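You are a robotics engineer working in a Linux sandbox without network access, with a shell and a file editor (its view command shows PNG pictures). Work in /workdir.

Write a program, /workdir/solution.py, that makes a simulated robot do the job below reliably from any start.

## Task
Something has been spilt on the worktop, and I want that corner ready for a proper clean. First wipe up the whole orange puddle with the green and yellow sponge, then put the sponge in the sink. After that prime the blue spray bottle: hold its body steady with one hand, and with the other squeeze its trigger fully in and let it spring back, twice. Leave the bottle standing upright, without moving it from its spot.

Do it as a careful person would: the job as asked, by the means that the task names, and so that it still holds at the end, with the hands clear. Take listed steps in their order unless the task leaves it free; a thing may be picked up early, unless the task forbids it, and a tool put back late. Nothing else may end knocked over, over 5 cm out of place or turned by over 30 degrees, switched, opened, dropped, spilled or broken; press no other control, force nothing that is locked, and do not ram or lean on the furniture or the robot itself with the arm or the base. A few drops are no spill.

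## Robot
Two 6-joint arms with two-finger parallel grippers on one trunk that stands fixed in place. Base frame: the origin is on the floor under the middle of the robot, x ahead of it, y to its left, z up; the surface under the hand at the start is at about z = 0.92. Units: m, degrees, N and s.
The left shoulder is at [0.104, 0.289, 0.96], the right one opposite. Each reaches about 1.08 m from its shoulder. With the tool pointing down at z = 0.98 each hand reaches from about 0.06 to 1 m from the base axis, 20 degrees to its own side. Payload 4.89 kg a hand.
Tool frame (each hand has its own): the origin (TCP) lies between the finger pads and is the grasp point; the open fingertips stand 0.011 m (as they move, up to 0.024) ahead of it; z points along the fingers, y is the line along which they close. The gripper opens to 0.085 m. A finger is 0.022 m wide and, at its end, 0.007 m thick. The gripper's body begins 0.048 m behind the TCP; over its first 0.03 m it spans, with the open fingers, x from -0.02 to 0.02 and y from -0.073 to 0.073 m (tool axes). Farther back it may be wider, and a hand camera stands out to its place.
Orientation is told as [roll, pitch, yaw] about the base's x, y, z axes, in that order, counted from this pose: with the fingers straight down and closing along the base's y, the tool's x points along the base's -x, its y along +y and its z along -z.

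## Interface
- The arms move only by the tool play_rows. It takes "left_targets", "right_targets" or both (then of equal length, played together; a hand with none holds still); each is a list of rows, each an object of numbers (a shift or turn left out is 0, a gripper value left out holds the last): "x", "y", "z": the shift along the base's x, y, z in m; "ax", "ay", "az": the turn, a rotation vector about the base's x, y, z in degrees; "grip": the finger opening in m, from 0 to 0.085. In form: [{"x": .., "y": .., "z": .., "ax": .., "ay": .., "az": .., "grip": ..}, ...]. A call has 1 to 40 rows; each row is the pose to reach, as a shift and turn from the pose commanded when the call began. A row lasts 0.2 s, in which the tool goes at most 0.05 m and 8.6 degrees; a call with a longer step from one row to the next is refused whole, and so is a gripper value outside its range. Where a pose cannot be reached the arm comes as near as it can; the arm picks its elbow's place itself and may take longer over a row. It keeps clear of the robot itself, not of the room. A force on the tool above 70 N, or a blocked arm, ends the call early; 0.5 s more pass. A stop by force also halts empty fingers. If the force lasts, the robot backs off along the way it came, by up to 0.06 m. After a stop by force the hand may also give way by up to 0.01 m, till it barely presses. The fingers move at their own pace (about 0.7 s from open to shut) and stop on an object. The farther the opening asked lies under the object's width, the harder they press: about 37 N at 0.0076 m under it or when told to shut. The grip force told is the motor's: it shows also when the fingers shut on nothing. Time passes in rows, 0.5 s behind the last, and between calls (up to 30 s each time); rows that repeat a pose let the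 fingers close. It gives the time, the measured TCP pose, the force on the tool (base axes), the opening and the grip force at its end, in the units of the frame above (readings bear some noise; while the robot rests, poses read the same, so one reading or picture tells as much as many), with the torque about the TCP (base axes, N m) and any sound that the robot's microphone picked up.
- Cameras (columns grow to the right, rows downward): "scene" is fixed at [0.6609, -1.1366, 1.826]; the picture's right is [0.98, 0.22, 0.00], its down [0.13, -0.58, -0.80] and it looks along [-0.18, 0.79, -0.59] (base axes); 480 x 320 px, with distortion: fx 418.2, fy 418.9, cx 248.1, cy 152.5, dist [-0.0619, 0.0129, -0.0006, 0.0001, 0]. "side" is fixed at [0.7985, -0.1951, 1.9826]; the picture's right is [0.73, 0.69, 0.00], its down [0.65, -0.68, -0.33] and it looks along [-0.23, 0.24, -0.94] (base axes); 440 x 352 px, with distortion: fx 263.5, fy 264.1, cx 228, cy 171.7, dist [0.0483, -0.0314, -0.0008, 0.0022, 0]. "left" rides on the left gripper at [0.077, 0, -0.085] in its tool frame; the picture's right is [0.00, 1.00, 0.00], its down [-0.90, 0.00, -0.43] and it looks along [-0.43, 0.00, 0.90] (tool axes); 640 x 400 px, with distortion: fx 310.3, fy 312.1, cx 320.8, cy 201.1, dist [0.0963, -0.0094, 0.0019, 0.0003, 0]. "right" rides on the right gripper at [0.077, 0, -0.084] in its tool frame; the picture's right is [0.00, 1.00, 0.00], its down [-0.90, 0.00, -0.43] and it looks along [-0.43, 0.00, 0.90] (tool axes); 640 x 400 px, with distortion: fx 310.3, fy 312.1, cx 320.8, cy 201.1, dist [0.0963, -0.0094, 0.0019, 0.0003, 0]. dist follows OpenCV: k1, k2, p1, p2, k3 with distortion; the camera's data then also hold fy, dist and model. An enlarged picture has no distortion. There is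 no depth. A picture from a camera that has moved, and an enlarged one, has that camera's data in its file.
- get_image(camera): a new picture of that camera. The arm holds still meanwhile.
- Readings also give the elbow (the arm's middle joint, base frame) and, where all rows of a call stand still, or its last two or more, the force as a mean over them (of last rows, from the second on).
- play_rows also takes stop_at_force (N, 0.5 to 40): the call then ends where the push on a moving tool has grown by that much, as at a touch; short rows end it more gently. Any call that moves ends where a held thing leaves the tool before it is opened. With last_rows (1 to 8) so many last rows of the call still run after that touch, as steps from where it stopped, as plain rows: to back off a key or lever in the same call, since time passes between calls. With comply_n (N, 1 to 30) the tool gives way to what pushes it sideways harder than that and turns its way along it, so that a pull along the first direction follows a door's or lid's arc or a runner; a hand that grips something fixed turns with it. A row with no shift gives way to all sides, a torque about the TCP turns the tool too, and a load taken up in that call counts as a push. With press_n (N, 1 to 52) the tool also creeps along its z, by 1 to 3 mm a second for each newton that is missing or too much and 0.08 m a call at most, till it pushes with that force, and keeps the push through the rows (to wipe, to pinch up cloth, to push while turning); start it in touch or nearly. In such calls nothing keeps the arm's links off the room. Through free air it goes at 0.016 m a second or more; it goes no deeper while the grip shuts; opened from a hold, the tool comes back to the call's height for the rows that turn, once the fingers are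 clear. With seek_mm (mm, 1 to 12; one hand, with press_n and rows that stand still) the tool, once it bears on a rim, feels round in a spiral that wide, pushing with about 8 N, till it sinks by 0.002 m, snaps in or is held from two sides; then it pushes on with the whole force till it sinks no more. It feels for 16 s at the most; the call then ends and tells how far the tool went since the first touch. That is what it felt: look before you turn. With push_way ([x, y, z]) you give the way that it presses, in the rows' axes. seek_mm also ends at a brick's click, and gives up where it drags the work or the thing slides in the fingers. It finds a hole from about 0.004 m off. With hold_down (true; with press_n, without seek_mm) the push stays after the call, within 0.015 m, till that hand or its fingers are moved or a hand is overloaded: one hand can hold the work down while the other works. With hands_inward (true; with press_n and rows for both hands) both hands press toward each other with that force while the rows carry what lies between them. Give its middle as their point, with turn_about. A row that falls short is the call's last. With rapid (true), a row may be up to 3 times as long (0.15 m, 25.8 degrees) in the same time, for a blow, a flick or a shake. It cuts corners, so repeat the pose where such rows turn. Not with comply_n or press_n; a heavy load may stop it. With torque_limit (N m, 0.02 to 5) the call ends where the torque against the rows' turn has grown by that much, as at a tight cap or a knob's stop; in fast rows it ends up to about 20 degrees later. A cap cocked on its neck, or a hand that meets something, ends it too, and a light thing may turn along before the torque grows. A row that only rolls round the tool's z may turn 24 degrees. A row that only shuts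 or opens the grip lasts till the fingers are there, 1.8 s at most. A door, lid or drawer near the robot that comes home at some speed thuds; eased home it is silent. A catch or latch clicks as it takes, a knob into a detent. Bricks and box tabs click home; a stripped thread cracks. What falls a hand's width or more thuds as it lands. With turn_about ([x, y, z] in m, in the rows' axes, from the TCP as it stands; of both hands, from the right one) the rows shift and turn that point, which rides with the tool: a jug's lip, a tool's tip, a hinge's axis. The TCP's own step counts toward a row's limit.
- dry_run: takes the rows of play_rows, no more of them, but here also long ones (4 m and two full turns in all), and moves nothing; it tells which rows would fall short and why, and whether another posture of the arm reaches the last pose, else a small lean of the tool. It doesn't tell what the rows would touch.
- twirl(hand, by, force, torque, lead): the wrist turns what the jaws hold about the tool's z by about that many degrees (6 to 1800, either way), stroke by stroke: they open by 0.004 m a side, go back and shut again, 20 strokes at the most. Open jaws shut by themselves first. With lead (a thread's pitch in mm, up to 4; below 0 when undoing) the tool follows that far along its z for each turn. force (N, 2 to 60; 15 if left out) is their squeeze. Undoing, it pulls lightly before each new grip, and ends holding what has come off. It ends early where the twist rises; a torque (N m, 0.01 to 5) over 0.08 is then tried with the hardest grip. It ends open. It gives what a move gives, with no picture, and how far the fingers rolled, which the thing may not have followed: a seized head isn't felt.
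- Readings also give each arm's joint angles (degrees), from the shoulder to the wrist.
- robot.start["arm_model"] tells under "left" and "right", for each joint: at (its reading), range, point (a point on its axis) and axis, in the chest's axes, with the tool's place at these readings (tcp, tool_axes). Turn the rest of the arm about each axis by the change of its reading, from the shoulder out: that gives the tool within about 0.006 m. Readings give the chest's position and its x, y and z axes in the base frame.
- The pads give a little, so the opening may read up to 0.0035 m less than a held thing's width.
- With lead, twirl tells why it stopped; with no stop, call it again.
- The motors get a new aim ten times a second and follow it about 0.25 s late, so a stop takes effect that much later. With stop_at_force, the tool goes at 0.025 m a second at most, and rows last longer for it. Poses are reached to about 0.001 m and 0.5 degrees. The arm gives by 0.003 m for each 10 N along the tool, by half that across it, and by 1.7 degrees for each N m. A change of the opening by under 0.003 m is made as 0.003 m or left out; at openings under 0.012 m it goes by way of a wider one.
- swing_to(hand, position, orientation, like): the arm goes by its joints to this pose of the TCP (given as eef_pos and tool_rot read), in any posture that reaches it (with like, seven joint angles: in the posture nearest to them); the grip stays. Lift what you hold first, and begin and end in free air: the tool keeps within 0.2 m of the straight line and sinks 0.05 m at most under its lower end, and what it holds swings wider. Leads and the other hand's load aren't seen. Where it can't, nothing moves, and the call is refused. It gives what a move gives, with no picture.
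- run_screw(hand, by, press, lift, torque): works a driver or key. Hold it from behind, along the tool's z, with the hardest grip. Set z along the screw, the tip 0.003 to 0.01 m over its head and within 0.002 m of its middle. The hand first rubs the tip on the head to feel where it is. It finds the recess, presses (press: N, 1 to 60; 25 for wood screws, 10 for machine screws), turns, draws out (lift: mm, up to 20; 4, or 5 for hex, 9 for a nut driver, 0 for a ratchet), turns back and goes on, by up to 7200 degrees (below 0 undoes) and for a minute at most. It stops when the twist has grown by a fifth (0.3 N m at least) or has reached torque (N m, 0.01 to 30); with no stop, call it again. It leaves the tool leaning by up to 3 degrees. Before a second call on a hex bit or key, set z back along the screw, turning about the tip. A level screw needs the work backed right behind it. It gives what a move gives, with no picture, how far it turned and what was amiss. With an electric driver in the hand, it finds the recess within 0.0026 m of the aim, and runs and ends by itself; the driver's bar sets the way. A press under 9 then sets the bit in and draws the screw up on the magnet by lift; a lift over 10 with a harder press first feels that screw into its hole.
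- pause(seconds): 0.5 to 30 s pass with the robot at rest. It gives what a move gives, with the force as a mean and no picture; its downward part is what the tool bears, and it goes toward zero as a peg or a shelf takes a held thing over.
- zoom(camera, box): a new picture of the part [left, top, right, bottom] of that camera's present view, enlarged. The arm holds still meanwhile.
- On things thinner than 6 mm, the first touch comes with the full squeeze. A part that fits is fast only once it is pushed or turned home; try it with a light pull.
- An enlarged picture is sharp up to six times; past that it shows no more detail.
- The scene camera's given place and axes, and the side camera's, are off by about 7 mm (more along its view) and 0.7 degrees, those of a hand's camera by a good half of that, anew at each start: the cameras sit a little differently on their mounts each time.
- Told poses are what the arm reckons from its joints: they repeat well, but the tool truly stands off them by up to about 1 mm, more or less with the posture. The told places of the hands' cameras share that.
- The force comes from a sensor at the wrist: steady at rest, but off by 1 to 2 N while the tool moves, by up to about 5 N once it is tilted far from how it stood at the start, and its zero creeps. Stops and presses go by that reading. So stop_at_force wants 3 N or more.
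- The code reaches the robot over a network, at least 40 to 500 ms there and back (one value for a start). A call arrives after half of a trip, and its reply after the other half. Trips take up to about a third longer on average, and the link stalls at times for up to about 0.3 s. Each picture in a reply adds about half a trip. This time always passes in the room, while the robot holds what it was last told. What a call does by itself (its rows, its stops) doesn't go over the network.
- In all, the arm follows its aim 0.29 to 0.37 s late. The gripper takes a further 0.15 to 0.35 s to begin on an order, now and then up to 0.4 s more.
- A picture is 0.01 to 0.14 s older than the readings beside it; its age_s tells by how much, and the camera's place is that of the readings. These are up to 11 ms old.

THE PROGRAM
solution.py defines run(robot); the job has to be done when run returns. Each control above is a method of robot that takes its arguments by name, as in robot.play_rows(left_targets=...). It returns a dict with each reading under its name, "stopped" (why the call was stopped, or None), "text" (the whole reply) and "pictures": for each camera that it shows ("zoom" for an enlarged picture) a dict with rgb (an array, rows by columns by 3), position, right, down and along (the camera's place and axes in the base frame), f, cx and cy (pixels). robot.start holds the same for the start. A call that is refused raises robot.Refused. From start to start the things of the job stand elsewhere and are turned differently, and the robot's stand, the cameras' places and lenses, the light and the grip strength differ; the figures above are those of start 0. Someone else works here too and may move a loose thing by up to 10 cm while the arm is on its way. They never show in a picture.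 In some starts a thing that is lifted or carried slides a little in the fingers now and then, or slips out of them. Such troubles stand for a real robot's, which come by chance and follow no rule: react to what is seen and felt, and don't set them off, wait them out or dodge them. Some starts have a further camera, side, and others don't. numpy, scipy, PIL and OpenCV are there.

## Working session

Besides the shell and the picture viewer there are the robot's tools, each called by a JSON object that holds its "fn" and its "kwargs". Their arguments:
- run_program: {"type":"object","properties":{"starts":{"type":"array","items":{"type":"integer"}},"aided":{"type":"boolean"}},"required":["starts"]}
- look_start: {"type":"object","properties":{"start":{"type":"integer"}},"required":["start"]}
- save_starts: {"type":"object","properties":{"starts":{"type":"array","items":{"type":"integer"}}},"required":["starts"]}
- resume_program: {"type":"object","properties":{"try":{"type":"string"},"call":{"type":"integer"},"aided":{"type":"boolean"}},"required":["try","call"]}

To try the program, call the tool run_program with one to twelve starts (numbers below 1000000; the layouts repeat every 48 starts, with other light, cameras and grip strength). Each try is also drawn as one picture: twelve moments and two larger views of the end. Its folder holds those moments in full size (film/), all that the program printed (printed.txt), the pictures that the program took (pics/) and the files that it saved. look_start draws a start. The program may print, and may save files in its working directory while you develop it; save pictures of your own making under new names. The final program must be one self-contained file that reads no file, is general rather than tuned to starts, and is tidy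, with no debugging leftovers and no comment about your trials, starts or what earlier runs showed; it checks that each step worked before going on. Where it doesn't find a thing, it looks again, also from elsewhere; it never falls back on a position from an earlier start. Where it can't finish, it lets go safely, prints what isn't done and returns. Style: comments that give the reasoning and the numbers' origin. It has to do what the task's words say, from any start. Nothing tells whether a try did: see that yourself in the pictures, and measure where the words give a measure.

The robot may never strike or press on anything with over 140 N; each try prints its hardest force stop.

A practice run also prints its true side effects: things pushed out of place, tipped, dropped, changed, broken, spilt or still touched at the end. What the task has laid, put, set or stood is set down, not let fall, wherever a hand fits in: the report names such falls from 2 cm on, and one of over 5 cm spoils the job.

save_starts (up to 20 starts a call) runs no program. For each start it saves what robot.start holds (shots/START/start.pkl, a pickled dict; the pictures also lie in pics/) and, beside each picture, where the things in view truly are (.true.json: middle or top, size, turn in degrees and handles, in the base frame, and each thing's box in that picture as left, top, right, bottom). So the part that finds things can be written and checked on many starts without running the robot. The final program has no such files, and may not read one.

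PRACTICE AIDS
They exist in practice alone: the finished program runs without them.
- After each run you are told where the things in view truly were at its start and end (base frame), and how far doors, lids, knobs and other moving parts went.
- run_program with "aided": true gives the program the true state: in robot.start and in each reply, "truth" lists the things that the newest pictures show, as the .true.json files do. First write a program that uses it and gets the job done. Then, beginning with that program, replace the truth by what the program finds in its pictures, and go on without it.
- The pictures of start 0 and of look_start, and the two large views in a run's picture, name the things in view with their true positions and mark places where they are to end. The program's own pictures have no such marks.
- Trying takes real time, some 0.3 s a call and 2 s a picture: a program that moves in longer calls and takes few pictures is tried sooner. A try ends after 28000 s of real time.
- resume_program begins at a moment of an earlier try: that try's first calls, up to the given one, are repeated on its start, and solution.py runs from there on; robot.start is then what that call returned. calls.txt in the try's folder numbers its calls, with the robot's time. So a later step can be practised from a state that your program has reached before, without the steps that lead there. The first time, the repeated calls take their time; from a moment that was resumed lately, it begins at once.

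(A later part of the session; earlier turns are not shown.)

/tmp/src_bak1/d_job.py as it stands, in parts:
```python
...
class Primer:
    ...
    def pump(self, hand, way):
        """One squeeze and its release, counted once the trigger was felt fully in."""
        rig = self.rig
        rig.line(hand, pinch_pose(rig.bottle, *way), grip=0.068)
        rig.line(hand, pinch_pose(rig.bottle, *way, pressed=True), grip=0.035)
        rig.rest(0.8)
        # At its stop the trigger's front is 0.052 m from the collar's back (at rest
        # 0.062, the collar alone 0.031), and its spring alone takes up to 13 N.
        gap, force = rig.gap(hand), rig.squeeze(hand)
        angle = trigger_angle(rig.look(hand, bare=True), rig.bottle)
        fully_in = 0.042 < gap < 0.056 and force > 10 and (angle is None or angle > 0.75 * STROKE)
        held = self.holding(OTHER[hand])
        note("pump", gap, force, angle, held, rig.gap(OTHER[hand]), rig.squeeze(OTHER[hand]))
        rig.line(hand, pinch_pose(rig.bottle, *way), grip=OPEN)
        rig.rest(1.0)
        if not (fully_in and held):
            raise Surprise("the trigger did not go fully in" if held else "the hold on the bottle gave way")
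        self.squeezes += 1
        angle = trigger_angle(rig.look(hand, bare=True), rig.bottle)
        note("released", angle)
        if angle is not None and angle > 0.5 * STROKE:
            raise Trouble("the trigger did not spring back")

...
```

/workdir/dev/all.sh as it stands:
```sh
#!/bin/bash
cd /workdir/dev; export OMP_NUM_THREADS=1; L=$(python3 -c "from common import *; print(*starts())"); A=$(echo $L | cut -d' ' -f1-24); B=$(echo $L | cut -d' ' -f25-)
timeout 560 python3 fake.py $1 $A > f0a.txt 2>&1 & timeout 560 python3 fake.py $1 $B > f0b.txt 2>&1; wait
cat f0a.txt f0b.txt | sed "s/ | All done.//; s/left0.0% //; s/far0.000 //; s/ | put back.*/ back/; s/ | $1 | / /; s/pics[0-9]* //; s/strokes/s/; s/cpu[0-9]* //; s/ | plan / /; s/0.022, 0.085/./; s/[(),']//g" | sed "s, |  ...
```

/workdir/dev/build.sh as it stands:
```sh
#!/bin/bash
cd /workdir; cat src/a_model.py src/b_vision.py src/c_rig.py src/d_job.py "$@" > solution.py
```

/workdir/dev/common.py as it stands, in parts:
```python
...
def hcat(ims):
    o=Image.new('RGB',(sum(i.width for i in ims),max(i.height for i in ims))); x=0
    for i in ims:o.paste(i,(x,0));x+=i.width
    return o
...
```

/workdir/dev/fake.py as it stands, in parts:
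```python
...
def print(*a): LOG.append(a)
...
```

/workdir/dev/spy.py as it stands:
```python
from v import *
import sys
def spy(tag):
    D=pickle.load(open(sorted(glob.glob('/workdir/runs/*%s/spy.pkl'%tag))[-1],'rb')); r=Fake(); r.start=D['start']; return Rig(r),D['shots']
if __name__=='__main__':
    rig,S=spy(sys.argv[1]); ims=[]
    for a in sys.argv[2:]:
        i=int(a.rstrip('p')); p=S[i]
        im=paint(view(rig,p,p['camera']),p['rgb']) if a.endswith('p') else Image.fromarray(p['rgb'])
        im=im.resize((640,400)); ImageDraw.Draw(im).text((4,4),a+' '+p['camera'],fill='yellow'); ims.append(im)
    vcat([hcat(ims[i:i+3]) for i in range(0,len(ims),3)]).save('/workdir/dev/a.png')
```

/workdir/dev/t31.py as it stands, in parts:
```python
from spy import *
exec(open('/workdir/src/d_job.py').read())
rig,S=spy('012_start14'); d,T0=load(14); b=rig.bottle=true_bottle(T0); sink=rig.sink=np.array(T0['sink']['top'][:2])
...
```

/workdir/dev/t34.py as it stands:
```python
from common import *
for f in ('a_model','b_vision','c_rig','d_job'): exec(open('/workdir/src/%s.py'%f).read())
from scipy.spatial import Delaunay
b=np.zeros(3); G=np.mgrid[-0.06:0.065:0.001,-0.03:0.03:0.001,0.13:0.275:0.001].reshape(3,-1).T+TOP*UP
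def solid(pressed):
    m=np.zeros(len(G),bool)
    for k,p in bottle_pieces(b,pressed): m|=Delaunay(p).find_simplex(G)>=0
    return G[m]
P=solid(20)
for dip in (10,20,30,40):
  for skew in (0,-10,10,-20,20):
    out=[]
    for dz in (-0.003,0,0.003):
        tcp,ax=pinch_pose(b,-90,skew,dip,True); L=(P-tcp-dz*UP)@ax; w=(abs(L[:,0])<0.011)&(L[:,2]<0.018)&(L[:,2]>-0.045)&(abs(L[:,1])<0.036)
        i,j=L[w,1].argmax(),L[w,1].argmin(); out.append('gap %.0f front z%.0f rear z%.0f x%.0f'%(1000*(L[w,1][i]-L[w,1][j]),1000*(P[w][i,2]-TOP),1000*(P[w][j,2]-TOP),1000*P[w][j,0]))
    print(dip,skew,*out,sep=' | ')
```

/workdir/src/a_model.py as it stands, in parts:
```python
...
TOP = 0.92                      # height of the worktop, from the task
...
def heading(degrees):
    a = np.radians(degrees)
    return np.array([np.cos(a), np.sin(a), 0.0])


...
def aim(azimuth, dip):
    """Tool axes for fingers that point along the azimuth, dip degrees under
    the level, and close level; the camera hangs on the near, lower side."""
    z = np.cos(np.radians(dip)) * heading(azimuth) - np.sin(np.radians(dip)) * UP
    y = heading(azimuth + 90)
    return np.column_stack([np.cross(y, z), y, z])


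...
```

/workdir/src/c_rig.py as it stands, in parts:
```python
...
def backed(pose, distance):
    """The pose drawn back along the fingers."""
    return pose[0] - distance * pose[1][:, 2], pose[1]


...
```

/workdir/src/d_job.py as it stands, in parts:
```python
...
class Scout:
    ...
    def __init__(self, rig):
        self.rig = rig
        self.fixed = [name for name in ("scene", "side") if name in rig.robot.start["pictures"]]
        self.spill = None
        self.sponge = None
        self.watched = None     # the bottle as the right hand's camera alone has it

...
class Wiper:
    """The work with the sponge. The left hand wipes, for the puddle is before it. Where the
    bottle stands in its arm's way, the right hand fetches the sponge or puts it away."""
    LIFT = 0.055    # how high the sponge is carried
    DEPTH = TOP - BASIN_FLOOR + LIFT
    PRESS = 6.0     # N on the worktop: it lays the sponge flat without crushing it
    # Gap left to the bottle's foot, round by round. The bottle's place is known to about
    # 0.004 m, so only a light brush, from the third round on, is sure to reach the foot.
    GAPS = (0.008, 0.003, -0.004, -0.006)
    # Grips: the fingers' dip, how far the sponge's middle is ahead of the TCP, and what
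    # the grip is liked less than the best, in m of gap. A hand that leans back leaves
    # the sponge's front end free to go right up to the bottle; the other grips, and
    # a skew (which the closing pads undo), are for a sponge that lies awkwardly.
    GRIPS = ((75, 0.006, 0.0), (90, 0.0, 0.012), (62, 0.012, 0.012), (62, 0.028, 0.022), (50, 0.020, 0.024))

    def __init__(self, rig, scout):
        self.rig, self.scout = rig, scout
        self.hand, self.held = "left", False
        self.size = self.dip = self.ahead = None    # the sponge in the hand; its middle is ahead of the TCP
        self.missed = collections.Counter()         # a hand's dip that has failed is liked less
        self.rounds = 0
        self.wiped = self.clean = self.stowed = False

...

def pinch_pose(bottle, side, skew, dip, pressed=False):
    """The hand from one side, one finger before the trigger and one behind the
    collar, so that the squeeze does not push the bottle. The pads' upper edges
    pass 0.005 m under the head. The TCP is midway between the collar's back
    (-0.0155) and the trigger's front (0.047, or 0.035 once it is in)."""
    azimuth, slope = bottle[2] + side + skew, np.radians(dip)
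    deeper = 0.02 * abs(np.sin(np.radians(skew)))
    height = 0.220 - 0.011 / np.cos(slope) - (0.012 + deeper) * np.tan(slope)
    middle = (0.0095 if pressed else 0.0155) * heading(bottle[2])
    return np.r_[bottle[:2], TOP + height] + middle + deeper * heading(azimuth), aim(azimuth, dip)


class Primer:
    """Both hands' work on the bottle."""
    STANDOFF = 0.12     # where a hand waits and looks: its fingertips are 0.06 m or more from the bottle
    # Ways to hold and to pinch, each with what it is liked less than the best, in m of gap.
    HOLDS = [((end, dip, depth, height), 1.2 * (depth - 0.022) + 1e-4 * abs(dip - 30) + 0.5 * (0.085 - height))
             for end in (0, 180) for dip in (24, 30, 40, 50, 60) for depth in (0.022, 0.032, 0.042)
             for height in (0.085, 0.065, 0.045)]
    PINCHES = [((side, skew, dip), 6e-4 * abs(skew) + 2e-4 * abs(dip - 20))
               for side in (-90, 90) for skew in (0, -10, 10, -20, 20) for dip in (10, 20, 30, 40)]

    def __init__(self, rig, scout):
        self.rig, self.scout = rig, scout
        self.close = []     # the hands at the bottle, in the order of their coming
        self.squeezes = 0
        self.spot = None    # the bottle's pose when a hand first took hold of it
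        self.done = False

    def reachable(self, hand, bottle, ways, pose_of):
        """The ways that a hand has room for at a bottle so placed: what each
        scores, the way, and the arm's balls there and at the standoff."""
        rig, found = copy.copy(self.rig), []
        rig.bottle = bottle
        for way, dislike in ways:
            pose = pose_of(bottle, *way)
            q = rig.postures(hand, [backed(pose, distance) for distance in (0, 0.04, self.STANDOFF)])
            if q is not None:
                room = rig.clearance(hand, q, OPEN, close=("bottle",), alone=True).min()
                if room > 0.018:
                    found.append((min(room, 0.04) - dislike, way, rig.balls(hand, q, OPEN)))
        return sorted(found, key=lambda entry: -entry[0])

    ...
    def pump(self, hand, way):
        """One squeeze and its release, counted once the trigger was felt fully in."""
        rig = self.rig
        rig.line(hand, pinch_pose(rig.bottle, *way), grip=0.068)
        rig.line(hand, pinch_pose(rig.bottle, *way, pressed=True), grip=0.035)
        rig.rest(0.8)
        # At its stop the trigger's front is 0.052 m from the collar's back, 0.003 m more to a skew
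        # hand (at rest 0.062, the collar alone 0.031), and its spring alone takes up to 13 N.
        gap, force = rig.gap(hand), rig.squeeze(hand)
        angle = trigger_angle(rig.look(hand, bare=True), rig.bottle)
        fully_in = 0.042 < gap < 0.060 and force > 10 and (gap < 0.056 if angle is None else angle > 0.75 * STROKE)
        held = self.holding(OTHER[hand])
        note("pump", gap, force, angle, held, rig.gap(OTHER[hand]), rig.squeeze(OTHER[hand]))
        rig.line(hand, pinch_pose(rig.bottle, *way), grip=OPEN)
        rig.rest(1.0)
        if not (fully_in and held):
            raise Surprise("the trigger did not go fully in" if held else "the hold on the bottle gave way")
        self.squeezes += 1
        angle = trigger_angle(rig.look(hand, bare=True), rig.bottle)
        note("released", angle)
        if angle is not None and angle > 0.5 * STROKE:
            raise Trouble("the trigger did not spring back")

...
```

```bash
cd /workdir && python3 - <<'E'
p='src/d_job.py'; s=open(p).read()
old=s[s.index("    # Gap left to the bottle's foot, round by round."):s.index("    # Grips: the fingers' dip")]
s=s.replace(old,"""    # Gap left to the bottle's foot, round by round. The bottle's place is known to about
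    # 0.004 m, so only a light brush, from the third round on, is sure to reach the foot.
    GAPS = (0.008, 0.003, -0.001, -0.004)
""")
old=s[s.index("def pinch_pose("):s.index("class Primer:")]
s=s.replace(old,'''def pinch_pose(bottle, side, skew, dip, pressed=False):
    """The hand from one side (1 or -1) and skew degrees more from the front, one finger
    before the trigger and one behind the collar, so that the squeeze does not push the
    bottle. The TCP is midway between the collar's back (-0.0155) and the trigger's
    front (0.047, or 0.035 once it is in)."""
    azimuth, slope, askew = bottle[2] + side * (90 + skew), np.radians(dip), np.radians(skew)
    deeper = 0.02 * abs(np.sin(askew))      # so that both pads get there
    # The rear pad's upper edge passes 0.005 m under the head's overhang,
    # whose corner is 0.012 m to the side and 0.03 m to the rear.
    corner = deeper + 0.012 * np.cos(askew) - 0.03 * np.sin(askew)
    height = 0.220 - 0.011 / np.cos(slope) - corner * np.tan(slope)
    middle = (0.0095 if pressed else 0.0155) * heading(bottle[2])
    return np.r_[bottle[:2], TOP + height] + middle + deeper * heading(azimuth), aim(azimuth, dip)


''')
old=s[s.index("    PINCHES = "):s.index("    def __init__(self, rig, scout):\n        self.rig, self.scout = rig, scout\n        self.close")]
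s=s.replace(old,'''    # A steep hand from the rear would pass under the trigger's end.
    PINCHES = [((side, skew, dip), 6e-4 * abs(skew) + 2e-4 * abs(dip - 20))
               for side in (-1, 1) for skew in (0, -10, 10, 20) for dip in (10, 20, 30, 40) if dip - skew <= 40]

''')
s=s.replace("""        self.squeezes = 0
        self.spot = None""","""        self.squeezes = 0
        self.missed = collections.Counter()     # a pinch that has failed is liked less
        self.spot = None""")
s=s.replace("found.append((min(room, 0.04) - dislike, way,","found.append((min(room, 0.04) - dislike - self.missed[way], way,")
s=s.replace("""        if not (fully_in and held):
""","""        if not (fully_in and held):
            self.missed[way] += 0.02
""")
s=s.replace("""        # At its stop the trigger's front is 0.052 m from the collar's back, 0.003 m more to a skew
        # hand (at rest 0.062, the collar alone 0.031), and its spring alone takes up to 13 N.
""","""        # At its stop the trigger's front is 0.052 m from the collar's back (at rest
        # 0.062, the collar alone 0.031), and its spring alone takes up to 13 N.
""")
open(p,'w').write(s)
s=open('dev/t34.py').read().replace("for skew in (0,-10,10,-20,20):","for skew in (-10,10,20):").replace("pinch_pose(b,-90,","pinch_pose(b,-1,").replace("(-0.003,0,0.003)","(-0.004,0.004)")
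open('dev/t34.py','w').write(s)
E
cd dev; export OMP_NUM_THREADS=1; python3 t34.py; bash all.sh 0 | grep -v "1 0 [123]0$"; echo; bash all.sh 1 | grep -v "1 0 [1234]0$"
```

```text
10 | -10 | gap 50 front z213 rear z207 x-15 | gap 52 front z216 rear z207 x-15
10 | 10 | gap 50 front z215 rear z207 x-15 | gap 52 front z216 rear z207 x-15
10 | 20 | gap 51 front z216 rear z207 x-14 | gap 51 front z216 rear z207 x-14
20 | -10 | gap 48 front z209 rear z207 x-15 | gap 52 front z216 rear z207 x-15
20 | 10 | gap 50 front z216 rear z207 x-15 | gap 52 front z216 rear z207 x-15
20 | 20 | gap 51 front z216 rear z207 x-14 | gap 51 front z216 rear z207 x-14
30 | -10 | gap 46 front z206 rear z207 x-15 | gap 51 front z215 rear z207 x-15
30 | 10 | gap 50 front z216 rear z207 x-15 | gap 52 front z216 rear z207 x-15
30 | 20 | gap 51 front z216 rear z207 x-14 | gap 52 front z226 rear z207 x-14
40 | -10 | gap 45 front z204 rear z169 x-14 | gap 49 front z211 rear z207 x-15
40 | 10 | gap 50 front z216 rear z207 x-15 | gap 52 front z216 rear z207 x-15
40 | 20 | gap 51 front z216 rear z207 x-14 | gap 52 front z226 rear z207 x-14
2 t204 s2 minb0.012 high0.17 far0.030 bed[0 0] L75 right 180 24 0.032 0.085 1 0 20 back
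3 t165 s2 minb0.006 high0.21 bed[4 0] L75 left 0 24 . -1 0 40
12 t202 s3 minb0.006 high0.21 bed[0 0] R75 L75 right 0 24 . 1 0 40
14 t299 s11 minb-0.007 high0.12 bed[  0 -16] R75 L62 right 180 24 . -1 20 30
15 t145 s2 minb0.004 high0.14 bed[4 0] L75 left 180 24 . -1 10 20
16 t147 s2 minb0.006 high0.16 bed[4 0] L75 left 0 30 0.032 0.085 1 0 40
31 t199 s2 minb0.012 high0.13 bed[0 8] L75 right 180 24 0.032 0.085 1 0 20 back
32 t154 s2 minb-0.004 high0.31 bed[ 4 -4] L75 left 0 24 . -1 20 20
34 t146 s2 minb0.004 high0.18 bed[4 0] L75 left 180 50 0.032 0.045 -1 10 20
36 t229 s2 minb0.000 high0.13 bed[ 4 -4] R75 L75 left 0 50 0.042 0.085 1 0 20 back
47 t147 s2 minb0.004 high0.25 bed[4 0] L75 right 180 24 . 1 10 20

1 t200 s2 minb-0.001 high0.13 bed[0 8] L75 left 180 24 . -1 0 10 back
2 t208 s2 minb0.012 high0.28 bed[0 0] L75 right 180 24 0.032 0.085 1 0 20 back
5 t205 s2 minb0.000 high0.14 bed[0 0] L75 right 0 30 0.032 0.085 -1 0 20 back
6 t153 s2 minb0.001 high0.25 bed[4 0] L75 left 0 24 . 1 -10 30
14 t222 s6 minb-0.004 high0.12 bed[ 0 -8] R75 L75 left 0 24 . -1 20 20
15 t145 s2 minb0.004 high0.14 bed[4 0] L75 left 180 24 . -1 10 20
21 t221 s6 minb0.008 high0.13 bed[0 0] R75 L75 left 0 24 . -1 10 10
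22 t148 s2 minb0.004 high0.15 bed[0 8] L75 right 180 24 . 1 10 20
33 t164 s2 minb0.001 high0.36 bed[4 0] L75 right 0 40 0.032 0.085 -1 -10 30
34 t152 s2 minb-0.009 high0.12 bed[4 0] L75 right 180 24 . -1 20 40
36 t229 s2 minb0.000 high0.13 bed[ 4 -4] R75 L75 left 0 50 0.042 0.085 1 0 20 back
44 t205 s2 minb0.012 high0.12 bed[ 0 -4] L75 right 180 24 . 1 0 20 back
```

```bash
cd /workdir && bash dev/build.sh dev/x_log.py && python3 -c "
for l,k in ((14,9),(14,8123),(32,421),(15,15000),(34,6100),(47,33)): print(l+48*k,end=' ')"
```

```text
446 389918 20240 720015 292834 1631 
```

{"fn": "run_program", "kwargs": {"starts": [446,389918,20240,720015,292834,1631]}}

```text
start 446: the program ran to its end; ended at 425 s after 173 calls; force stops 0; side effects: none; picture: runs/020_start446/film.png
truly, at the start (base frame, m): sponge middle [0.4, 0.181, 0.936]; sink top [0.564, -0.152, 0.736], turned -90.0 degrees; glass cleaner spray middle [0.356, 0.393, 1.055], turned 44.0 degrees; glass cleaner spray trigger middle [0.329, 0.368, 1.145], turned to -0.0 degrees (shut 0.0, open 20.0); tap spout middle [0.791, -0.196, 1.143], turned to 0.0 degrees (shut 0.0, open -70.0); tap lever middle [0.791, -0.129, 1.011], turned to -0.0 degrees (shut 0.0, open 28.0); small tile brush middle [0.727, -0.534, 0.943], turned -80.0 degrees; tall beaker middle [0.794, -0.5, 0.985], turned -88.0 degrees; blue tray middle [0.783, -0.536, 0.952], turned -88.0 degrees; toothpaste tube middle [0.757, -0.594, 1.006], turned 10.0 degrees; cotton bud box lid middle [0.718, 0.788, 0.981], turned to -0.0 degrees (shut 0.0, open 110.0); deodorant can button middle [0.794, 0.722, 1.134], slid to -0.0 (shut 0.0, open 0.003); sink plug middle [0.444, -0.132, 0.75], turned -90.0 degrees
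truly, at the end (base frame, m): sponge middle [0.487, -0.272, 0.752]; sink top [0.564, -0.152, 0.736], turned -90.0 degrees; glass cleaner spray middle [0.358, 0.392, 1.055], turned 45.0 degrees; glass cleaner spray trigger middle [0.332, 0.366, 1.145], turned to -0.0 degrees (shut 0.0, open 20.0); tap spout middle [0.791, -0.196, 1.143], turned to 0.0 degrees (shut 0.0, open -70.0)
truly, parts that move: glass cleaner spray trigger turns from 0 (shut) to 20 (open) degrees: -0 at the start, -0 to 20 on the way, -0 at the end; tap spout turns from 0 (shut) to -70 (open) degrees: 0 at the start, 0 to 0 on the way, 0 at the end; tap lever turns from 0 (shut) to 28 (open) degrees: -0 at the start, -0 to -0 on the way, -0 at the end; cotton bud box lid turns from 0 (shut) to 110 (open) degrees: -0 at the start, -0 to -0 on the way, -0 at the end; deodorant can button slides from 0 (shut) to 3 (open) mm: -0 at the start, -0 to -0 on the way, -0 at the end; hand soap bottle pump slides from 0 (shut) to 13 (open) mm: -0 at the start, -0 to -0 on the way, -0 at the end; air freshener can button slides from 0 (shut) to 3 (open) mm: -0 at the start, -0 to -0 on the way, -0 at the end; corner cupboard door turns from 0 (shut) to 88 (open) degrees: 0 at the start, 0 to 0 on the way, 0 at the end
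All done.

start 389918: the program ran to its end; ended at 515 s after 193 calls; force stops 0; side effects: none; picture: runs/020_start389918/film.png
truly, at the start (base frame, m): sponge middle [0.4, 0.181, 0.936]; sink top [0.564, -0.152, 0.736], turned -90.0 degrees; glass cleaner spray middle [0.356, 0.393, 1.055], turned 44.0 degrees; glass cleaner spray trigger middle [0.329, 0.368, 1.145], turned to -0.0 degrees (shut 0.0, open 20.0); tap spout middle [0.791, -0.196, 1.143], turned to 0.0 degrees (shut 0.0, open -70.0); tap lever middle [0.791, -0.129, 1.011], turned to -0.0 degrees (shut 0.0, open 28.0); tall beaker middle [0.794, -0.5, 0.985], turned -88.0 degrees; small tile brush middle [0.727, -0.534, 0.943], turned -80.0 degrees
truly, at the end (base frame, m): sponge middle [0.564, -0.314, 0.752]; sink top [0.564, -0.152, 0.736], turned -90.0 degrees; glass cleaner spray middle [0.361, 0.392, 1.055], turned 39.0 degrees; glass cleaner spray trigger middle [0.333, 0.369, 1.145], turned to -0.0 degrees (shut 0.0, open 20.0); tap spout middle [0.791, -0.196, 1.143], turned to 0.0 degrees (shut 0.0, open -70.0)
truly, parts that move: glass cleaner spray trigger turns from 0 (shut) to 20 (open) degrees: -0 at the start, -0 to 20 on the way, -0 at the end; tap spout turns from 0 (shut) to -70 (open) degrees: 0 at the start, 0 to 0 on the way, 0 at the end; tap lever turns from 0 (shut) to 28 (open) degrees: -0 at the start, -0 to -0 on the way, -0 at the end; deodorant can button slides from 0 (shut) to 3 (open) mm: -0 at the start, -0 to -0 on the way, -0 at the end; hand soap bottle pump slides from 0 (shut) to 13 (open) mm: -0 at the start, -0 to -0 on the way, -0 at the end; cotton bud box lid turns from 0 (shut) to 110 (open) degrees: -0 at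 the start, -0 to -0 on the way, -0 at the end; air freshener can button slides from 0 (shut) to 3 (open) mm: -0 at the start, -0 to -0 on the way, -0 at the end; soap drawer slides from 0 (shut) to 150 (open) mm: 0 at the start, 0 to 0 on the way, 0 at the end
Looking again: the trigger did not go fully in.
All done.

start 20240: the program ran to its end; ended at 189 s after 89 calls; force stops 0; side effects: none; picture: runs/020_start20240/film.png
truly, at the start (base frame, m): sponge middle [0.373, 0.147, 0.936]; sink top [0.614, -0.202, 0.736], turned -90.0 degrees; glass cleaner spray middle [0.501, 0.261, 1.055], turned 65.0 degrees; glass cleaner spray trigger middle [0.485, 0.228, 1.145], turned to -0.0 degrees (shut 0.0, open 20.0); deodorant can button middle [0.844, 0.672, 1.134], slid to -0.0 (shut 0.0, open 0.003); cotton bud box lid middle [0.768, 0.738, 0.981], turned to -0.0 degrees (shut 0.0, open 110.0); deodorant can middle [0.844, 0.672, 1.025], turned -40.0 degrees
truly, at the end (base frame, m): sponge middle [0.611, -0.28, 0.752]; sink top [0.614, -0.202, 0.736], turned -90.0 degrees; glass cleaner spray middle [0.502, 0.26, 1.055], turned 65.0 degrees; glass cleaner spray trigger middle [0.486, 0.227, 1.145], turned to -0.0 degrees (shut 0.0, open 20.0); tap spout middle [0.841, -0.246, 1.143], turned to 0.0 degrees (shut 0.0, open -70.0)
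truly, parts that move: glass cleaner spray trigger turns from 0 (shut) to 20 (open) degrees: -0 at the start, -0 to 20 on the way, -0 at the end; deodorant can button slides from 0 (shut) to 3 (open) mm: -0 at the start, -0 to -0 on the way, -0 at the end; cotton bud box lid turns from 0 (shut) to 110 (open) degrees: -0 at the start, -0 to -0 on the way, -0 at the end; tap spout turns from 0 (shut) to -70 (open) degrees: 0 at the start, 0 to 0 on the way, 0 at the end; corner cupboard door turns from 0 (shut) to 88 (open) degrees: 0 at the start, 0 to 0 on the way, 0 at the end; air freshener can button slides from 0 (shut) to 3 (open) mm: -0 at the start, -0 to -0 on the way, -0 at the end; hand soap bottle pump slides from 0 (shut) to 13 (open) mm: -0 at the start, -0 to -0 on the way, -0 at the end; tap lever turns from 0 (shut) to 28 (open) degrees: -0 at the start, -0 to -0 on the way, -0 at the end
All done.

start 720015: the program ran to its end; ended at 188 s after 89 calls; force stops 0; side effects: none; picture: runs/020_start720015/film.png
truly, at the start (base frame, m): sponge middle [0.411, 0.158, 0.936]; sink top [0.664, -0.153, 0.736], turned -90.0 degrees; glass cleaner spray middle [0.753, 0.328, 1.055], turned -12.0 degrees; glass cleaner spray trigger middle [0.717, 0.336, 1.145], turned to -0.0 degrees (shut 0.0, open 20.0)
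truly, at the end (base frame, m): sponge middle [0.707, -0.155, 0.752]; sink top [0.664, -0.153, 0.736], turned -90.0 degrees; glass cleaner spray middle [0.752, 0.329, 1.055], turned -12.0 degrees; glass cleaner spray trigger middle [0.716, 0.336, 1.145], turned to -0.0 degrees (shut 0.0, open 20.0); tap spout middle [0.891, -0.196, 1.143], turned to 0.0 degrees (shut 0.0, open -70.0)
truly, parts that move: glass cleaner spray trigger turns from 0 (shut) to 20 (open) degrees: -0 at the start, -0 to 20 on the way, -0 at the end; tap spout turns from 0 (shut) to -70 (open) degrees: 0 at the start, 0 to 0 on the way, 0 at the end; cotton bud box lid turns from 0 (shut) to 110 (open) degrees: -0 at the start, -0 to -0 on the way, -0 at the end; deodorant can button slides from 0 (shut) to 3 (open) mm: -0 at the start, -0 to -0 on the way, -0 at the end; corner cupboard door turns from 0 (shut) to 88 (open) degrees: 0 at the start, 0 to 0 on the way, 0 at the end; hand soap bottle pump slides from 0 (shut) to 13 (open) mm: -0 at the start, -0 to -0 on the way, -0 at the end; tap lever turns from 0 (shut) to 28 (open) degrees: -0 at the start, -0 to -0 on the way, -0 at the end; sink cupboard door turns from 0 (shut) to 100 (open) degrees: 0 at the start, 0 to 0 on the way, 0 at the end
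All done.

start 292834: the program ran to its end; ended at 173 s after 89 calls; force stops 0; side effects: none; picture: runs/020_start292834/film.png
truly, at the start (base frame, m): sponge middle [0.392, 0.317, 0.936]; sink top [0.564, -0.202, 0.736], turned -90.0 degrees; glass cleaner spray middle [0.539, 0.496, 1.055], turned 17.0 degrees; glass cleaner spray trigger middle [0.504, 0.485, 1.145], turned to -0.0 degrees (shut 0.0, open 20.0); tap spout middle [0.791, -0.246, 1.143], turned to 0.0 degrees (shut 0.0, open -70.0); tap lever middle [0.791, -0.179, 1.011], turned to -0.0 degrees (shut 0.0, open 28.0); tall beaker middle [0.794, -0.55, 0.985], turned -88.0 degrees; small tile brush middle [0.727, -0.584, 0.943], turned -80.0 degrees; sink plug middle [0.444, -0.183, 0.75], turned -90.0 degrees
truly, at the end (base frame, m): sponge middle [0.603, -0.206, 0.752]; sink top [0.564, -0.202, 0.736], turned -90.0 degrees; glass cleaner spray middle [0.539, 0.496, 1.055], turned 17.0 degrees; glass cleaner spray trigger middle [0.504, 0.485, 1.145], turned to -0.0 degrees (shut 0.0, open 20.0); tap spout middle [0.791, -0.246, 1.143], turned to 0.0 degrees (shut 0.0, open -70.0)
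truly, parts that move: glass cleaner spray trigger turns from 0 (shut) to 20 (open) degrees: -0 at the start, -0 to 20 on the way, -0 at the end; tap spout turns from 0 (shut) to -70 (open) degrees: 0 at the start, 0 to 0 on the way, 0 at the end; tap lever turns from 0 (shut) to 28 (open) degrees: -0 at the start, -0 to -0 on the way, -0 at the end; hand soap bottle pump slides from 0 (shut) to 13 (open) mm: -0 at the start, -0 to -0 on the way, -0 at the end; deodorant can button slides from 0 (shut) to 3 (open) mm: -0 at the start, -0 to -0 on the way, -0 at the end; cotton bud box lid turns from 0 (shut) to 110 (open) degrees: -0 at the start, -0 to -0 on the way, -0 at the end; air freshener can button slides from 0 (shut) to 3 (open) mm: -0 at the start, -0 to -0 on the way, -0 at the end
All done.

start 1631: the program ran to its end; ended at 207 s after 90 calls; force stops 0; side effects: none; picture: runs/020_start1631/film.png
truly, at the start (base frame, m): sponge middle [0.396, 0.291, 0.936]; sink top [0.614, -0.152, 0.736], turned -90.0 degrees; glass cleaner spray middle [0.568, 0.378, 1.055], turned 84.0 degrees; glass cleaner spray trigger middle [0.564, 0.341, 1.145], turned to -0.0 degrees (shut 0.0, open 20.0); cotton bud box lid middle [0.768, 0.788, 0.981], turned to -0.0 degrees (shut 0.0, open 110.0); cotton bud box middle [0.768, 0.788, 0.948], turned -86.0 degrees; deodorant can middle [0.844, 0.722, 1.025], turned -40.0 degrees; tap spout middle [0.841, -0.196, 1.143], turned to 0.0 degrees (shut 0.0, open -70.0); tap lever middle [0.841, -0.129, 1.011], turned to -0.0 degrees (shut 0.0, open 28.0); china duck middle [0.82, 0.161, 0.985], turned -50.0 degrees; nail brush middle [0.827, 0.152, 0.966], turned -50.0 degrees; wire basket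 middle [0.815, 0.778, 0.943], turned -90.0 degrees
truly, at the end (base frame, m): sponge middle [0.651, -0.152, 0.752]; sink top [0.614, -0.152, 0.736], turned -90.0 degrees; glass cleaner spray middle [0.569, 0.376, 1.055], turned 83.0 degrees; glass cleaner spray trigger middle [0.564, 0.34, 1.145], turned to -0.0 degrees (shut 0.0, open 20.0); tap spout middle [0.841, -0.196, 1.143], turned to 0.0 degrees (shut 0.0, open -70.0)
truly, parts that move: glass cleaner spray trigger turns from 0 (shut) to 20 (open) degrees: -0 at the start, -0 to 20 on the way, -0 at the end; cotton bud box lid turns from 0 (shut) to 110 (open) degrees: -0 at the start, -0 to -0 on the way, -0 at the end; tap spout turns from 0 (shut) to -70 (open) degrees: 0 at the start, 0 to 0 on the way, 0 at the end; tap lever turns from 0 (shut) to 28 (open) degrees: -0 at the start, -0 to -0 on the way, -0 at the end; corner cupboard door turns from 0 (shut) to 88 (open) degrees: 0 at the start, 0 to 0 on the way, 0 at the end; deodorant can button slides from 0 (shut) to 3 (open) mm: -0 at the start, -0 to -0 on the way, -0 at the end; air freshener can button slides from 0 (shut) to 3 (open) mm: -0 at the start, -0 to -0 on the way, -0 at the end; hand soap bottle pump slides from 0 (shut) to 13 (open) mm: -0 at the start, -0 to -0 on the way, -0 at the end
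All done.
```

```bash
cd /workdir && for d in runs/020*; do echo $d $(grep -E "^(pump|released|plan)" $d/log.txt | sed 's/True//; s/released/r/; s/pump/P/' | tr '\n' ' ' | cut -c1-330); done; grep -E "prime|pump|follow_b" runs/020_start389918/log.txt | grep -v "right \[" | cut -c1-140 | sed -n '14,30p'
```

```text
runs/020_start1631 plan ('right', (180, 24, 0.022, 0.085), (1, 10, 20)) P 0.0507 30.2 22 0.056 30.0 r 4 P 0.0507 30.1 24 0.056 29.8 r 4
runs/020_start20240 plan ('right', (180, 24, 0.022, 0.085), (1, 0, 40)) P 0.0512 34.9 None 0.056 37.1 r 2 P 0.0504 35.9 18 0.056 36.9 r 2
runs/020_start292834 plan ('left', (180, 50, 0.032, 0.045), (-1, 10, 20)) P 0.0511 37.9 20 0.0562 38.4 r 2 P 0.0511 37.4 20 0.0562 37.5 r 2
runs/020_start389918 plan ('right', (180, 30, 0.022, 0.085), (-1, 20, 40)) P 0.0591 27.9 6 0.056 33.8 plan ('left', (180, 60, 0.042, 0.045), (-1, 0, 20)) P 0.0507 33.6 20 0.054 28.0 r 2 P 0.0504 34.1 20 0.0532 32.0 r 4
runs/020_start446 plan ('right', (180, 24, 0.022, 0.085), (-1, 20, 30)) P 0.0528 21.3 20 0.056 21.6 r 2 P 0.0528 21.3 20 0.0557 22.2 r 0
runs/020_start720015 plan ('left', (180, 24, 0.022, 0.085), (-1, 10, 20)) P 0.0515 22.3 20 0.056 23.1 r 2 P 0.0512 22.5 20 0.056 22.6 r 0
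        follow_bottle [0.3605, 0.4035, 232.0]
        follow_bottle [0.361, 0.4005, 230.0]
        follow_bottle [0.361, 0.4015, 228.0]
        follow_bottle [0.361, 0.401, 229.0]
        follow_bottle [0.3635, 0.3985, 221.0]
        follow_bottle [0.3655, 0.3985, 216.0]
        follow_bottle [0.3635, 0.399, 220.0]
        follow_bottle [0.354, 0.388, 217.0]
        follow_bottle [0.362, 0.3925, 217.0]
        follow_bottle [0.364, 0.397, 224.0]
    pic 42 right look<watch_bottle<prime
        follow_bottle [0.364, 0.397, 224.0]
 369.5 travel<prime<work left [0.3744, 0.3024, 1.1971] [0.0, -50.0, 107.1] F [-0.3, -0.6, -0.9] gap 0.0851 0.0 
    pic 43 left look<follow<prime
    pic 44 right look<follow<prime
        follow_bottle [0.3585, 0.3955, 217.0]
    pic 45 left look<follow<prime
```

```bash
cd /workdir && grep -n -A32 "pic 43 left" runs/020_start389918/log.txt | grep -v "pic \|right \[.*F" | cut -c1-140 | head -20; grep -n -B1 "^pump" runs/020_start389918/log.txt | head -2;  grep -n "pic.*pump" runs/020_start389918/log.txt runs/019_start110/log.txt; cd dev; cat > t35.py <<'E'
from spy import *
ims=[]
for tag,i in (('020_start389918',51),('019_start110',55),('020_start446',-6)):
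    rig,S=spy(tag); p=S[i]; a=(255*(p['rgb']/255.)**0.6).astype(np.uint8); ims.append(Image.fromarray(a).crop((100,0,560,400)))
hcat(ims).save('a.png')
E
OMP_NUM_THREADS=1 python3 t35.py
```

```text
174-        follow_bottle [0.3585, 0.3955, 217.0]
178-        follow_bottle [0.359, 0.3905, 217.0]
182-        follow_bottle [0.359, 0.3905, 219.0]
186-        follow_bottle [0.357, 0.3975, -141.0539]
187- 392.3 line<prime<work left [0.3571, 0.3498, 1.1574] [0.3, -50.1, 108.4] F [-1.0, -1.7, -1.0] gap 0.0851 0.0 
189-        follow_bottle [0.3585, 0.394, -141.0539]
190- 395.9 line<prime<work left [0.3446, 0.3913, 1.1187] [-0.3, -50.1, 109.5] F [-0.8, -1.2, -0.9] gap 0.0851 0.1 
191- 397.4 line<pump<prime left [0.3448, 0.3903, 1.1189] [-0.3, -50.1, 109.5] F [-1.0, -1.3, -1.0] gap 0.068 0.1 
192- 399.6 line<pump<prime left [0.3494, 0.3944, 1.12] [-2.7, -49.9, 109.9] F [2.1, -0.3, 1.5] gap 0.0591 27.8 
193- 401.3 rest<pump<prime left [0.3494, 0.3944, 1.1201] [-2.7, -49.9, 109.9] F [1.9, -0.2, 1.6] gap 0.0591 27.9 
196-        follow_bottle [0.3585, 0.4045, -141.0539]
197-pump 0.0591 27.9 6 True 0.056 33.8
198- 403.4 line<pump<prime left [0.3431, 0.3905, 1.1181] [2.8, -49.8, 107.6] F [-0.5, -1.1, -1.3] gap 0.0851 0.1 
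199- 405.3 rest<pump<prime left [0.3433, 0.3909, 1.118] [2.8, -49.8, 107.7] F [-0.7, -1.3, -1.1] gap 0.0851 0.0 
201- 408.6 withdraw<persist<run left [0.3763, 0.3052, 1.1957] [2.8, -49.8, 107.6] F [-1.1, -1.1, -1.0] gap 0.0851 0.1 
196-        follow_bottle [0.3585, 0.4045, -141.0539]
197:pump 0.0591 27.9 6 True 0.056 33.8
runs/020_start389918/log.txt:195:    pic 51 left look<pump<prime
runs/020_start389918/log.txt:245:    pic 67 right look<pump<prime
runs/020_start389918/log.txt:251:    pic 68 right look<pump<prime
runs/020_start389918/log.txt:258:    pic 69 right look<pump<prime
runs/020_start389918/log.txt:264:    pic 70 right look<pump<prime
runs/019_start110/log.txt:211:    pic 55 left look<pump<prime
runs/019_start110/log.txt:261:    pic 71 left look<pump<prime
runs/019_start110/log.txt:311:    pic 87 left look<pump<prime
runs/019_start110/log.txt:317:    pic 88 left look<pump<prime
runs/019_start110/log.txt:324:    pic 89 left look<pump<prime
runs/019_start110/log.txt:330:    pic 90 left look<pump<prime
```

View /workdir/dev/a.png

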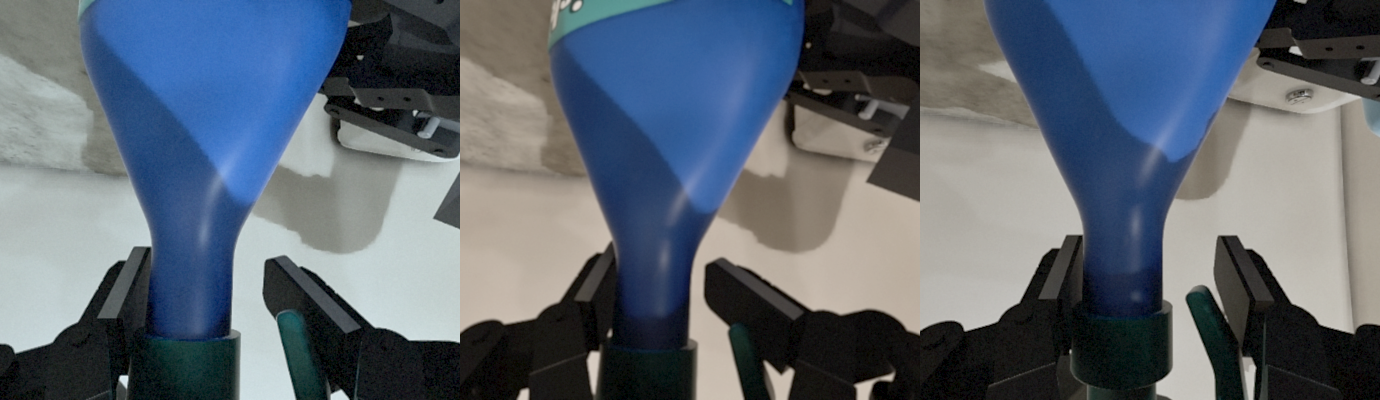

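```bash
cd /workdir && python3 - <<'E'
p='src/d_job.py'; s=open(p).read()
old=s[s.index("    deeper = 0.02 * abs(np.sin(askew))"):s.index("class Primer:")]
s=s.replace(old,'''    # The rear pad's upper edge passes 0.005 m under the head's overhang,
    # whose corner is 0.012 m to the side and 0.03 m to the rear.
    corner = 0.012 * np.cos(askew) - 0.03 * np.sin(askew)
    height = 0.220 - 0.011 / np.cos(slope) - corner * np.tan(slope)
    middle = np.r_[bottle[:2], TOP + height] + (0.0095 if pressed else 0.0155) * heading(bottle[2])
    # A finger that is pressed on 0.02 m or more behind the TCP curls inward. Dip and skew each bring
    # the trigger about 0.0003 m a degree nearer to that, so the hand stays back by two thirds of it.
    return backed((middle, aim(azimuth, dip)), 2e-4 * max(dip + skew - 20, 0))


''')
open(p,'w').write(s)
s=open('dev/t34.py').read().replace("(-10,10,20)","(-10,0,10,20)").replace("'gap %.0f front z%.0f rear z%.0f x%.0f'%(1000*(L[w,1][i]-L[w,1][j]),1000*(P[w][i,2]-TOP),1000*(P[w][j,2]-TOP),1000*P[w][j,0])","'gap %.0f front z%.0f at %.0f rear z%.0f at %.0f'%(1000*(L[w,1][i]-L[w,1][j]),1000*(P[w][i,2]-TOP),1000*L[w,2][L[w,1]>L[w,1][i]-0.0005].mean(),1000*(P[w][j,2]-TOP),1000*L[w,2][L[w,1]<L[w,1][j]+0.0005].mean())").replace("(-0.004,0.004)","(-0.003,0.003)")
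open('dev/t34.py','w').write(s)
E
cd dev; export OMP_NUM_THREADS=1; python3 t34.py | tail -12; bash all.sh 0 | grep -v "1 0 [123]0$"; cd ..; bash dev/build.sh dev/x_log.py; grep -n "get_image\|play_rows" runs/020_start389918/calls.txt | sed -n '118,130p' | cut -c1-110; grep -n "survey<work" runs/020_start389918/log.txt | sed -n '9,13p' | cut -c1-100
```

```text
20 | -10 | gap 49 front z211 at -6 rear z207 at -5 | gap 52 front z216 at -5 rear z207 at -4
20 | 0 | gap 50 front z215 at -11 rear z207 at -3 | gap 51 front z216 at -6 rear z207 at -2
20 | 10 | gap 51 front z216 at -7 rear z207 at 0 | gap 52 front z216 at 0 rear z207 at 2
20 | 20 | gap 51 front z216 at -3 rear z207 at 5 | gap 51 front z216 at -2 rear z207 at 6
30 | -10 | gap 47 front z208 at -9 rear z207 at -9 | gap 50 front z213 at -8 rear z207 at -6
30 | 0 | gap 49 front z213 at -12 rear z207 at -4 | gap 51 front z216 at -9 rear z207 at -2
30 | 10 | gap 51 front z216 at -10 rear z207 at 0 | gap 52 front z216 at -0 rear z207 at 2
30 | 20 | gap 51 front z216 at -3 rear z207 at 5 | gap 51 front z216 at -2 rear z207 at 7
40 | -10 | gap 45 front z204 at -10 rear z170 at 16 | gap 49 front z211 at -11 rear z207 at -9
40 | 0 | gap 48 front z211 at -13 rear z207 at -7 | gap 51 front z216 at -12 rear z207 at -4
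40 | 10 | gap 51 front z216 at -12 rear z207 at -1 | gap 52 front z216 at -3 rear z207 at 1
40 | 20 | gap 51 front z216 at -4 rear z207 at 5 | gap 52 front z226 at -3 rear z207 at 7
2 t204 s2 minb0.012 high0.17 far0.030 bed[0 0] L75 right 180 24 0.032 0.085 1 0 20 back
3 t165 s2 minb0.009 high0.21 bed[4 0] L75 left 0 24 . -1 0 40
12 t202 s3 minb0.009 high0.21 bed[0 0] R75 L75 right 0 24 . 1 0 40
14 t299 s11 minb0.003 high0.12 bed[  0 -16] R75 L62 right 180 24 . -1 20 30
15 t145 s2 minb0.009 high0.14 bed[4 0] L75 left 180 24 . -1 10 20
16 t147 s2 minb0.009 high0.16 bed[4 0] L75 left 0 30 0.032 0.085 1 0 40
26 t150 s2 minb-0.001 high0.19 bed[ 0 -8] L75 left 0 30 . -1 20 40
31 t199 s2 minb0.012 high0.13 bed[0 8] L75 right 180 24 0.032 0.085 1 0 20 back
32 t154 s2 minb0.003 high0.31 bed[ 4 -4] L75 left 0 30 . -1 20 30
34 t145 s2 minb0.005 high0.18 bed[4 0] L75 left 180 50 0.032 0.045 -1 10 20
36 t181 s2 minb0.001 high0.13 bed[ 4 -4] R75 L75 left 0 60 0.032 0.065 1 20 30
45 t173 s3 minb0.006 high0.20 bed[4 0] L75 left 0 50 0.032 0.085 -1 20 10
47 t147 s2 minb0.009 high0.25 bed[4 0] L75 right 180 24 . 1 10 20
118:118 355.0 s play_rows
119:119 355.4 s get_image
120:120 359.6 s play_rows
121:121 360.0 s get_image
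122:122 360.6 s get_image
123:123 362.0 s get_image
124:124 369.5 s play_rows
125:125 369.9 s get_image
126:126 370.5 s get_image
127:127 378.3 s play_rows
128:128 378.7 s get_image
129:129 379.3 s get_image
130:130 381.9 s play_rows
156:    pic 37 scene look<survey<work
157:    pic 38 side look<survey<work
160: 355.0 travel<survey<work left [0.4141, 0.2039, 1.3596] [0.0, 8.2, 0.1] F [0.5, -0.8, 0.2] gap 0
161:    pic 39 left look<survey<work
162: 359.6 travel<survey<work left [0.4143, 0.5043, 1.36] [-0.2, 7.9, 0.0] F [0.1, -0.7, -0.7] gap 0
```

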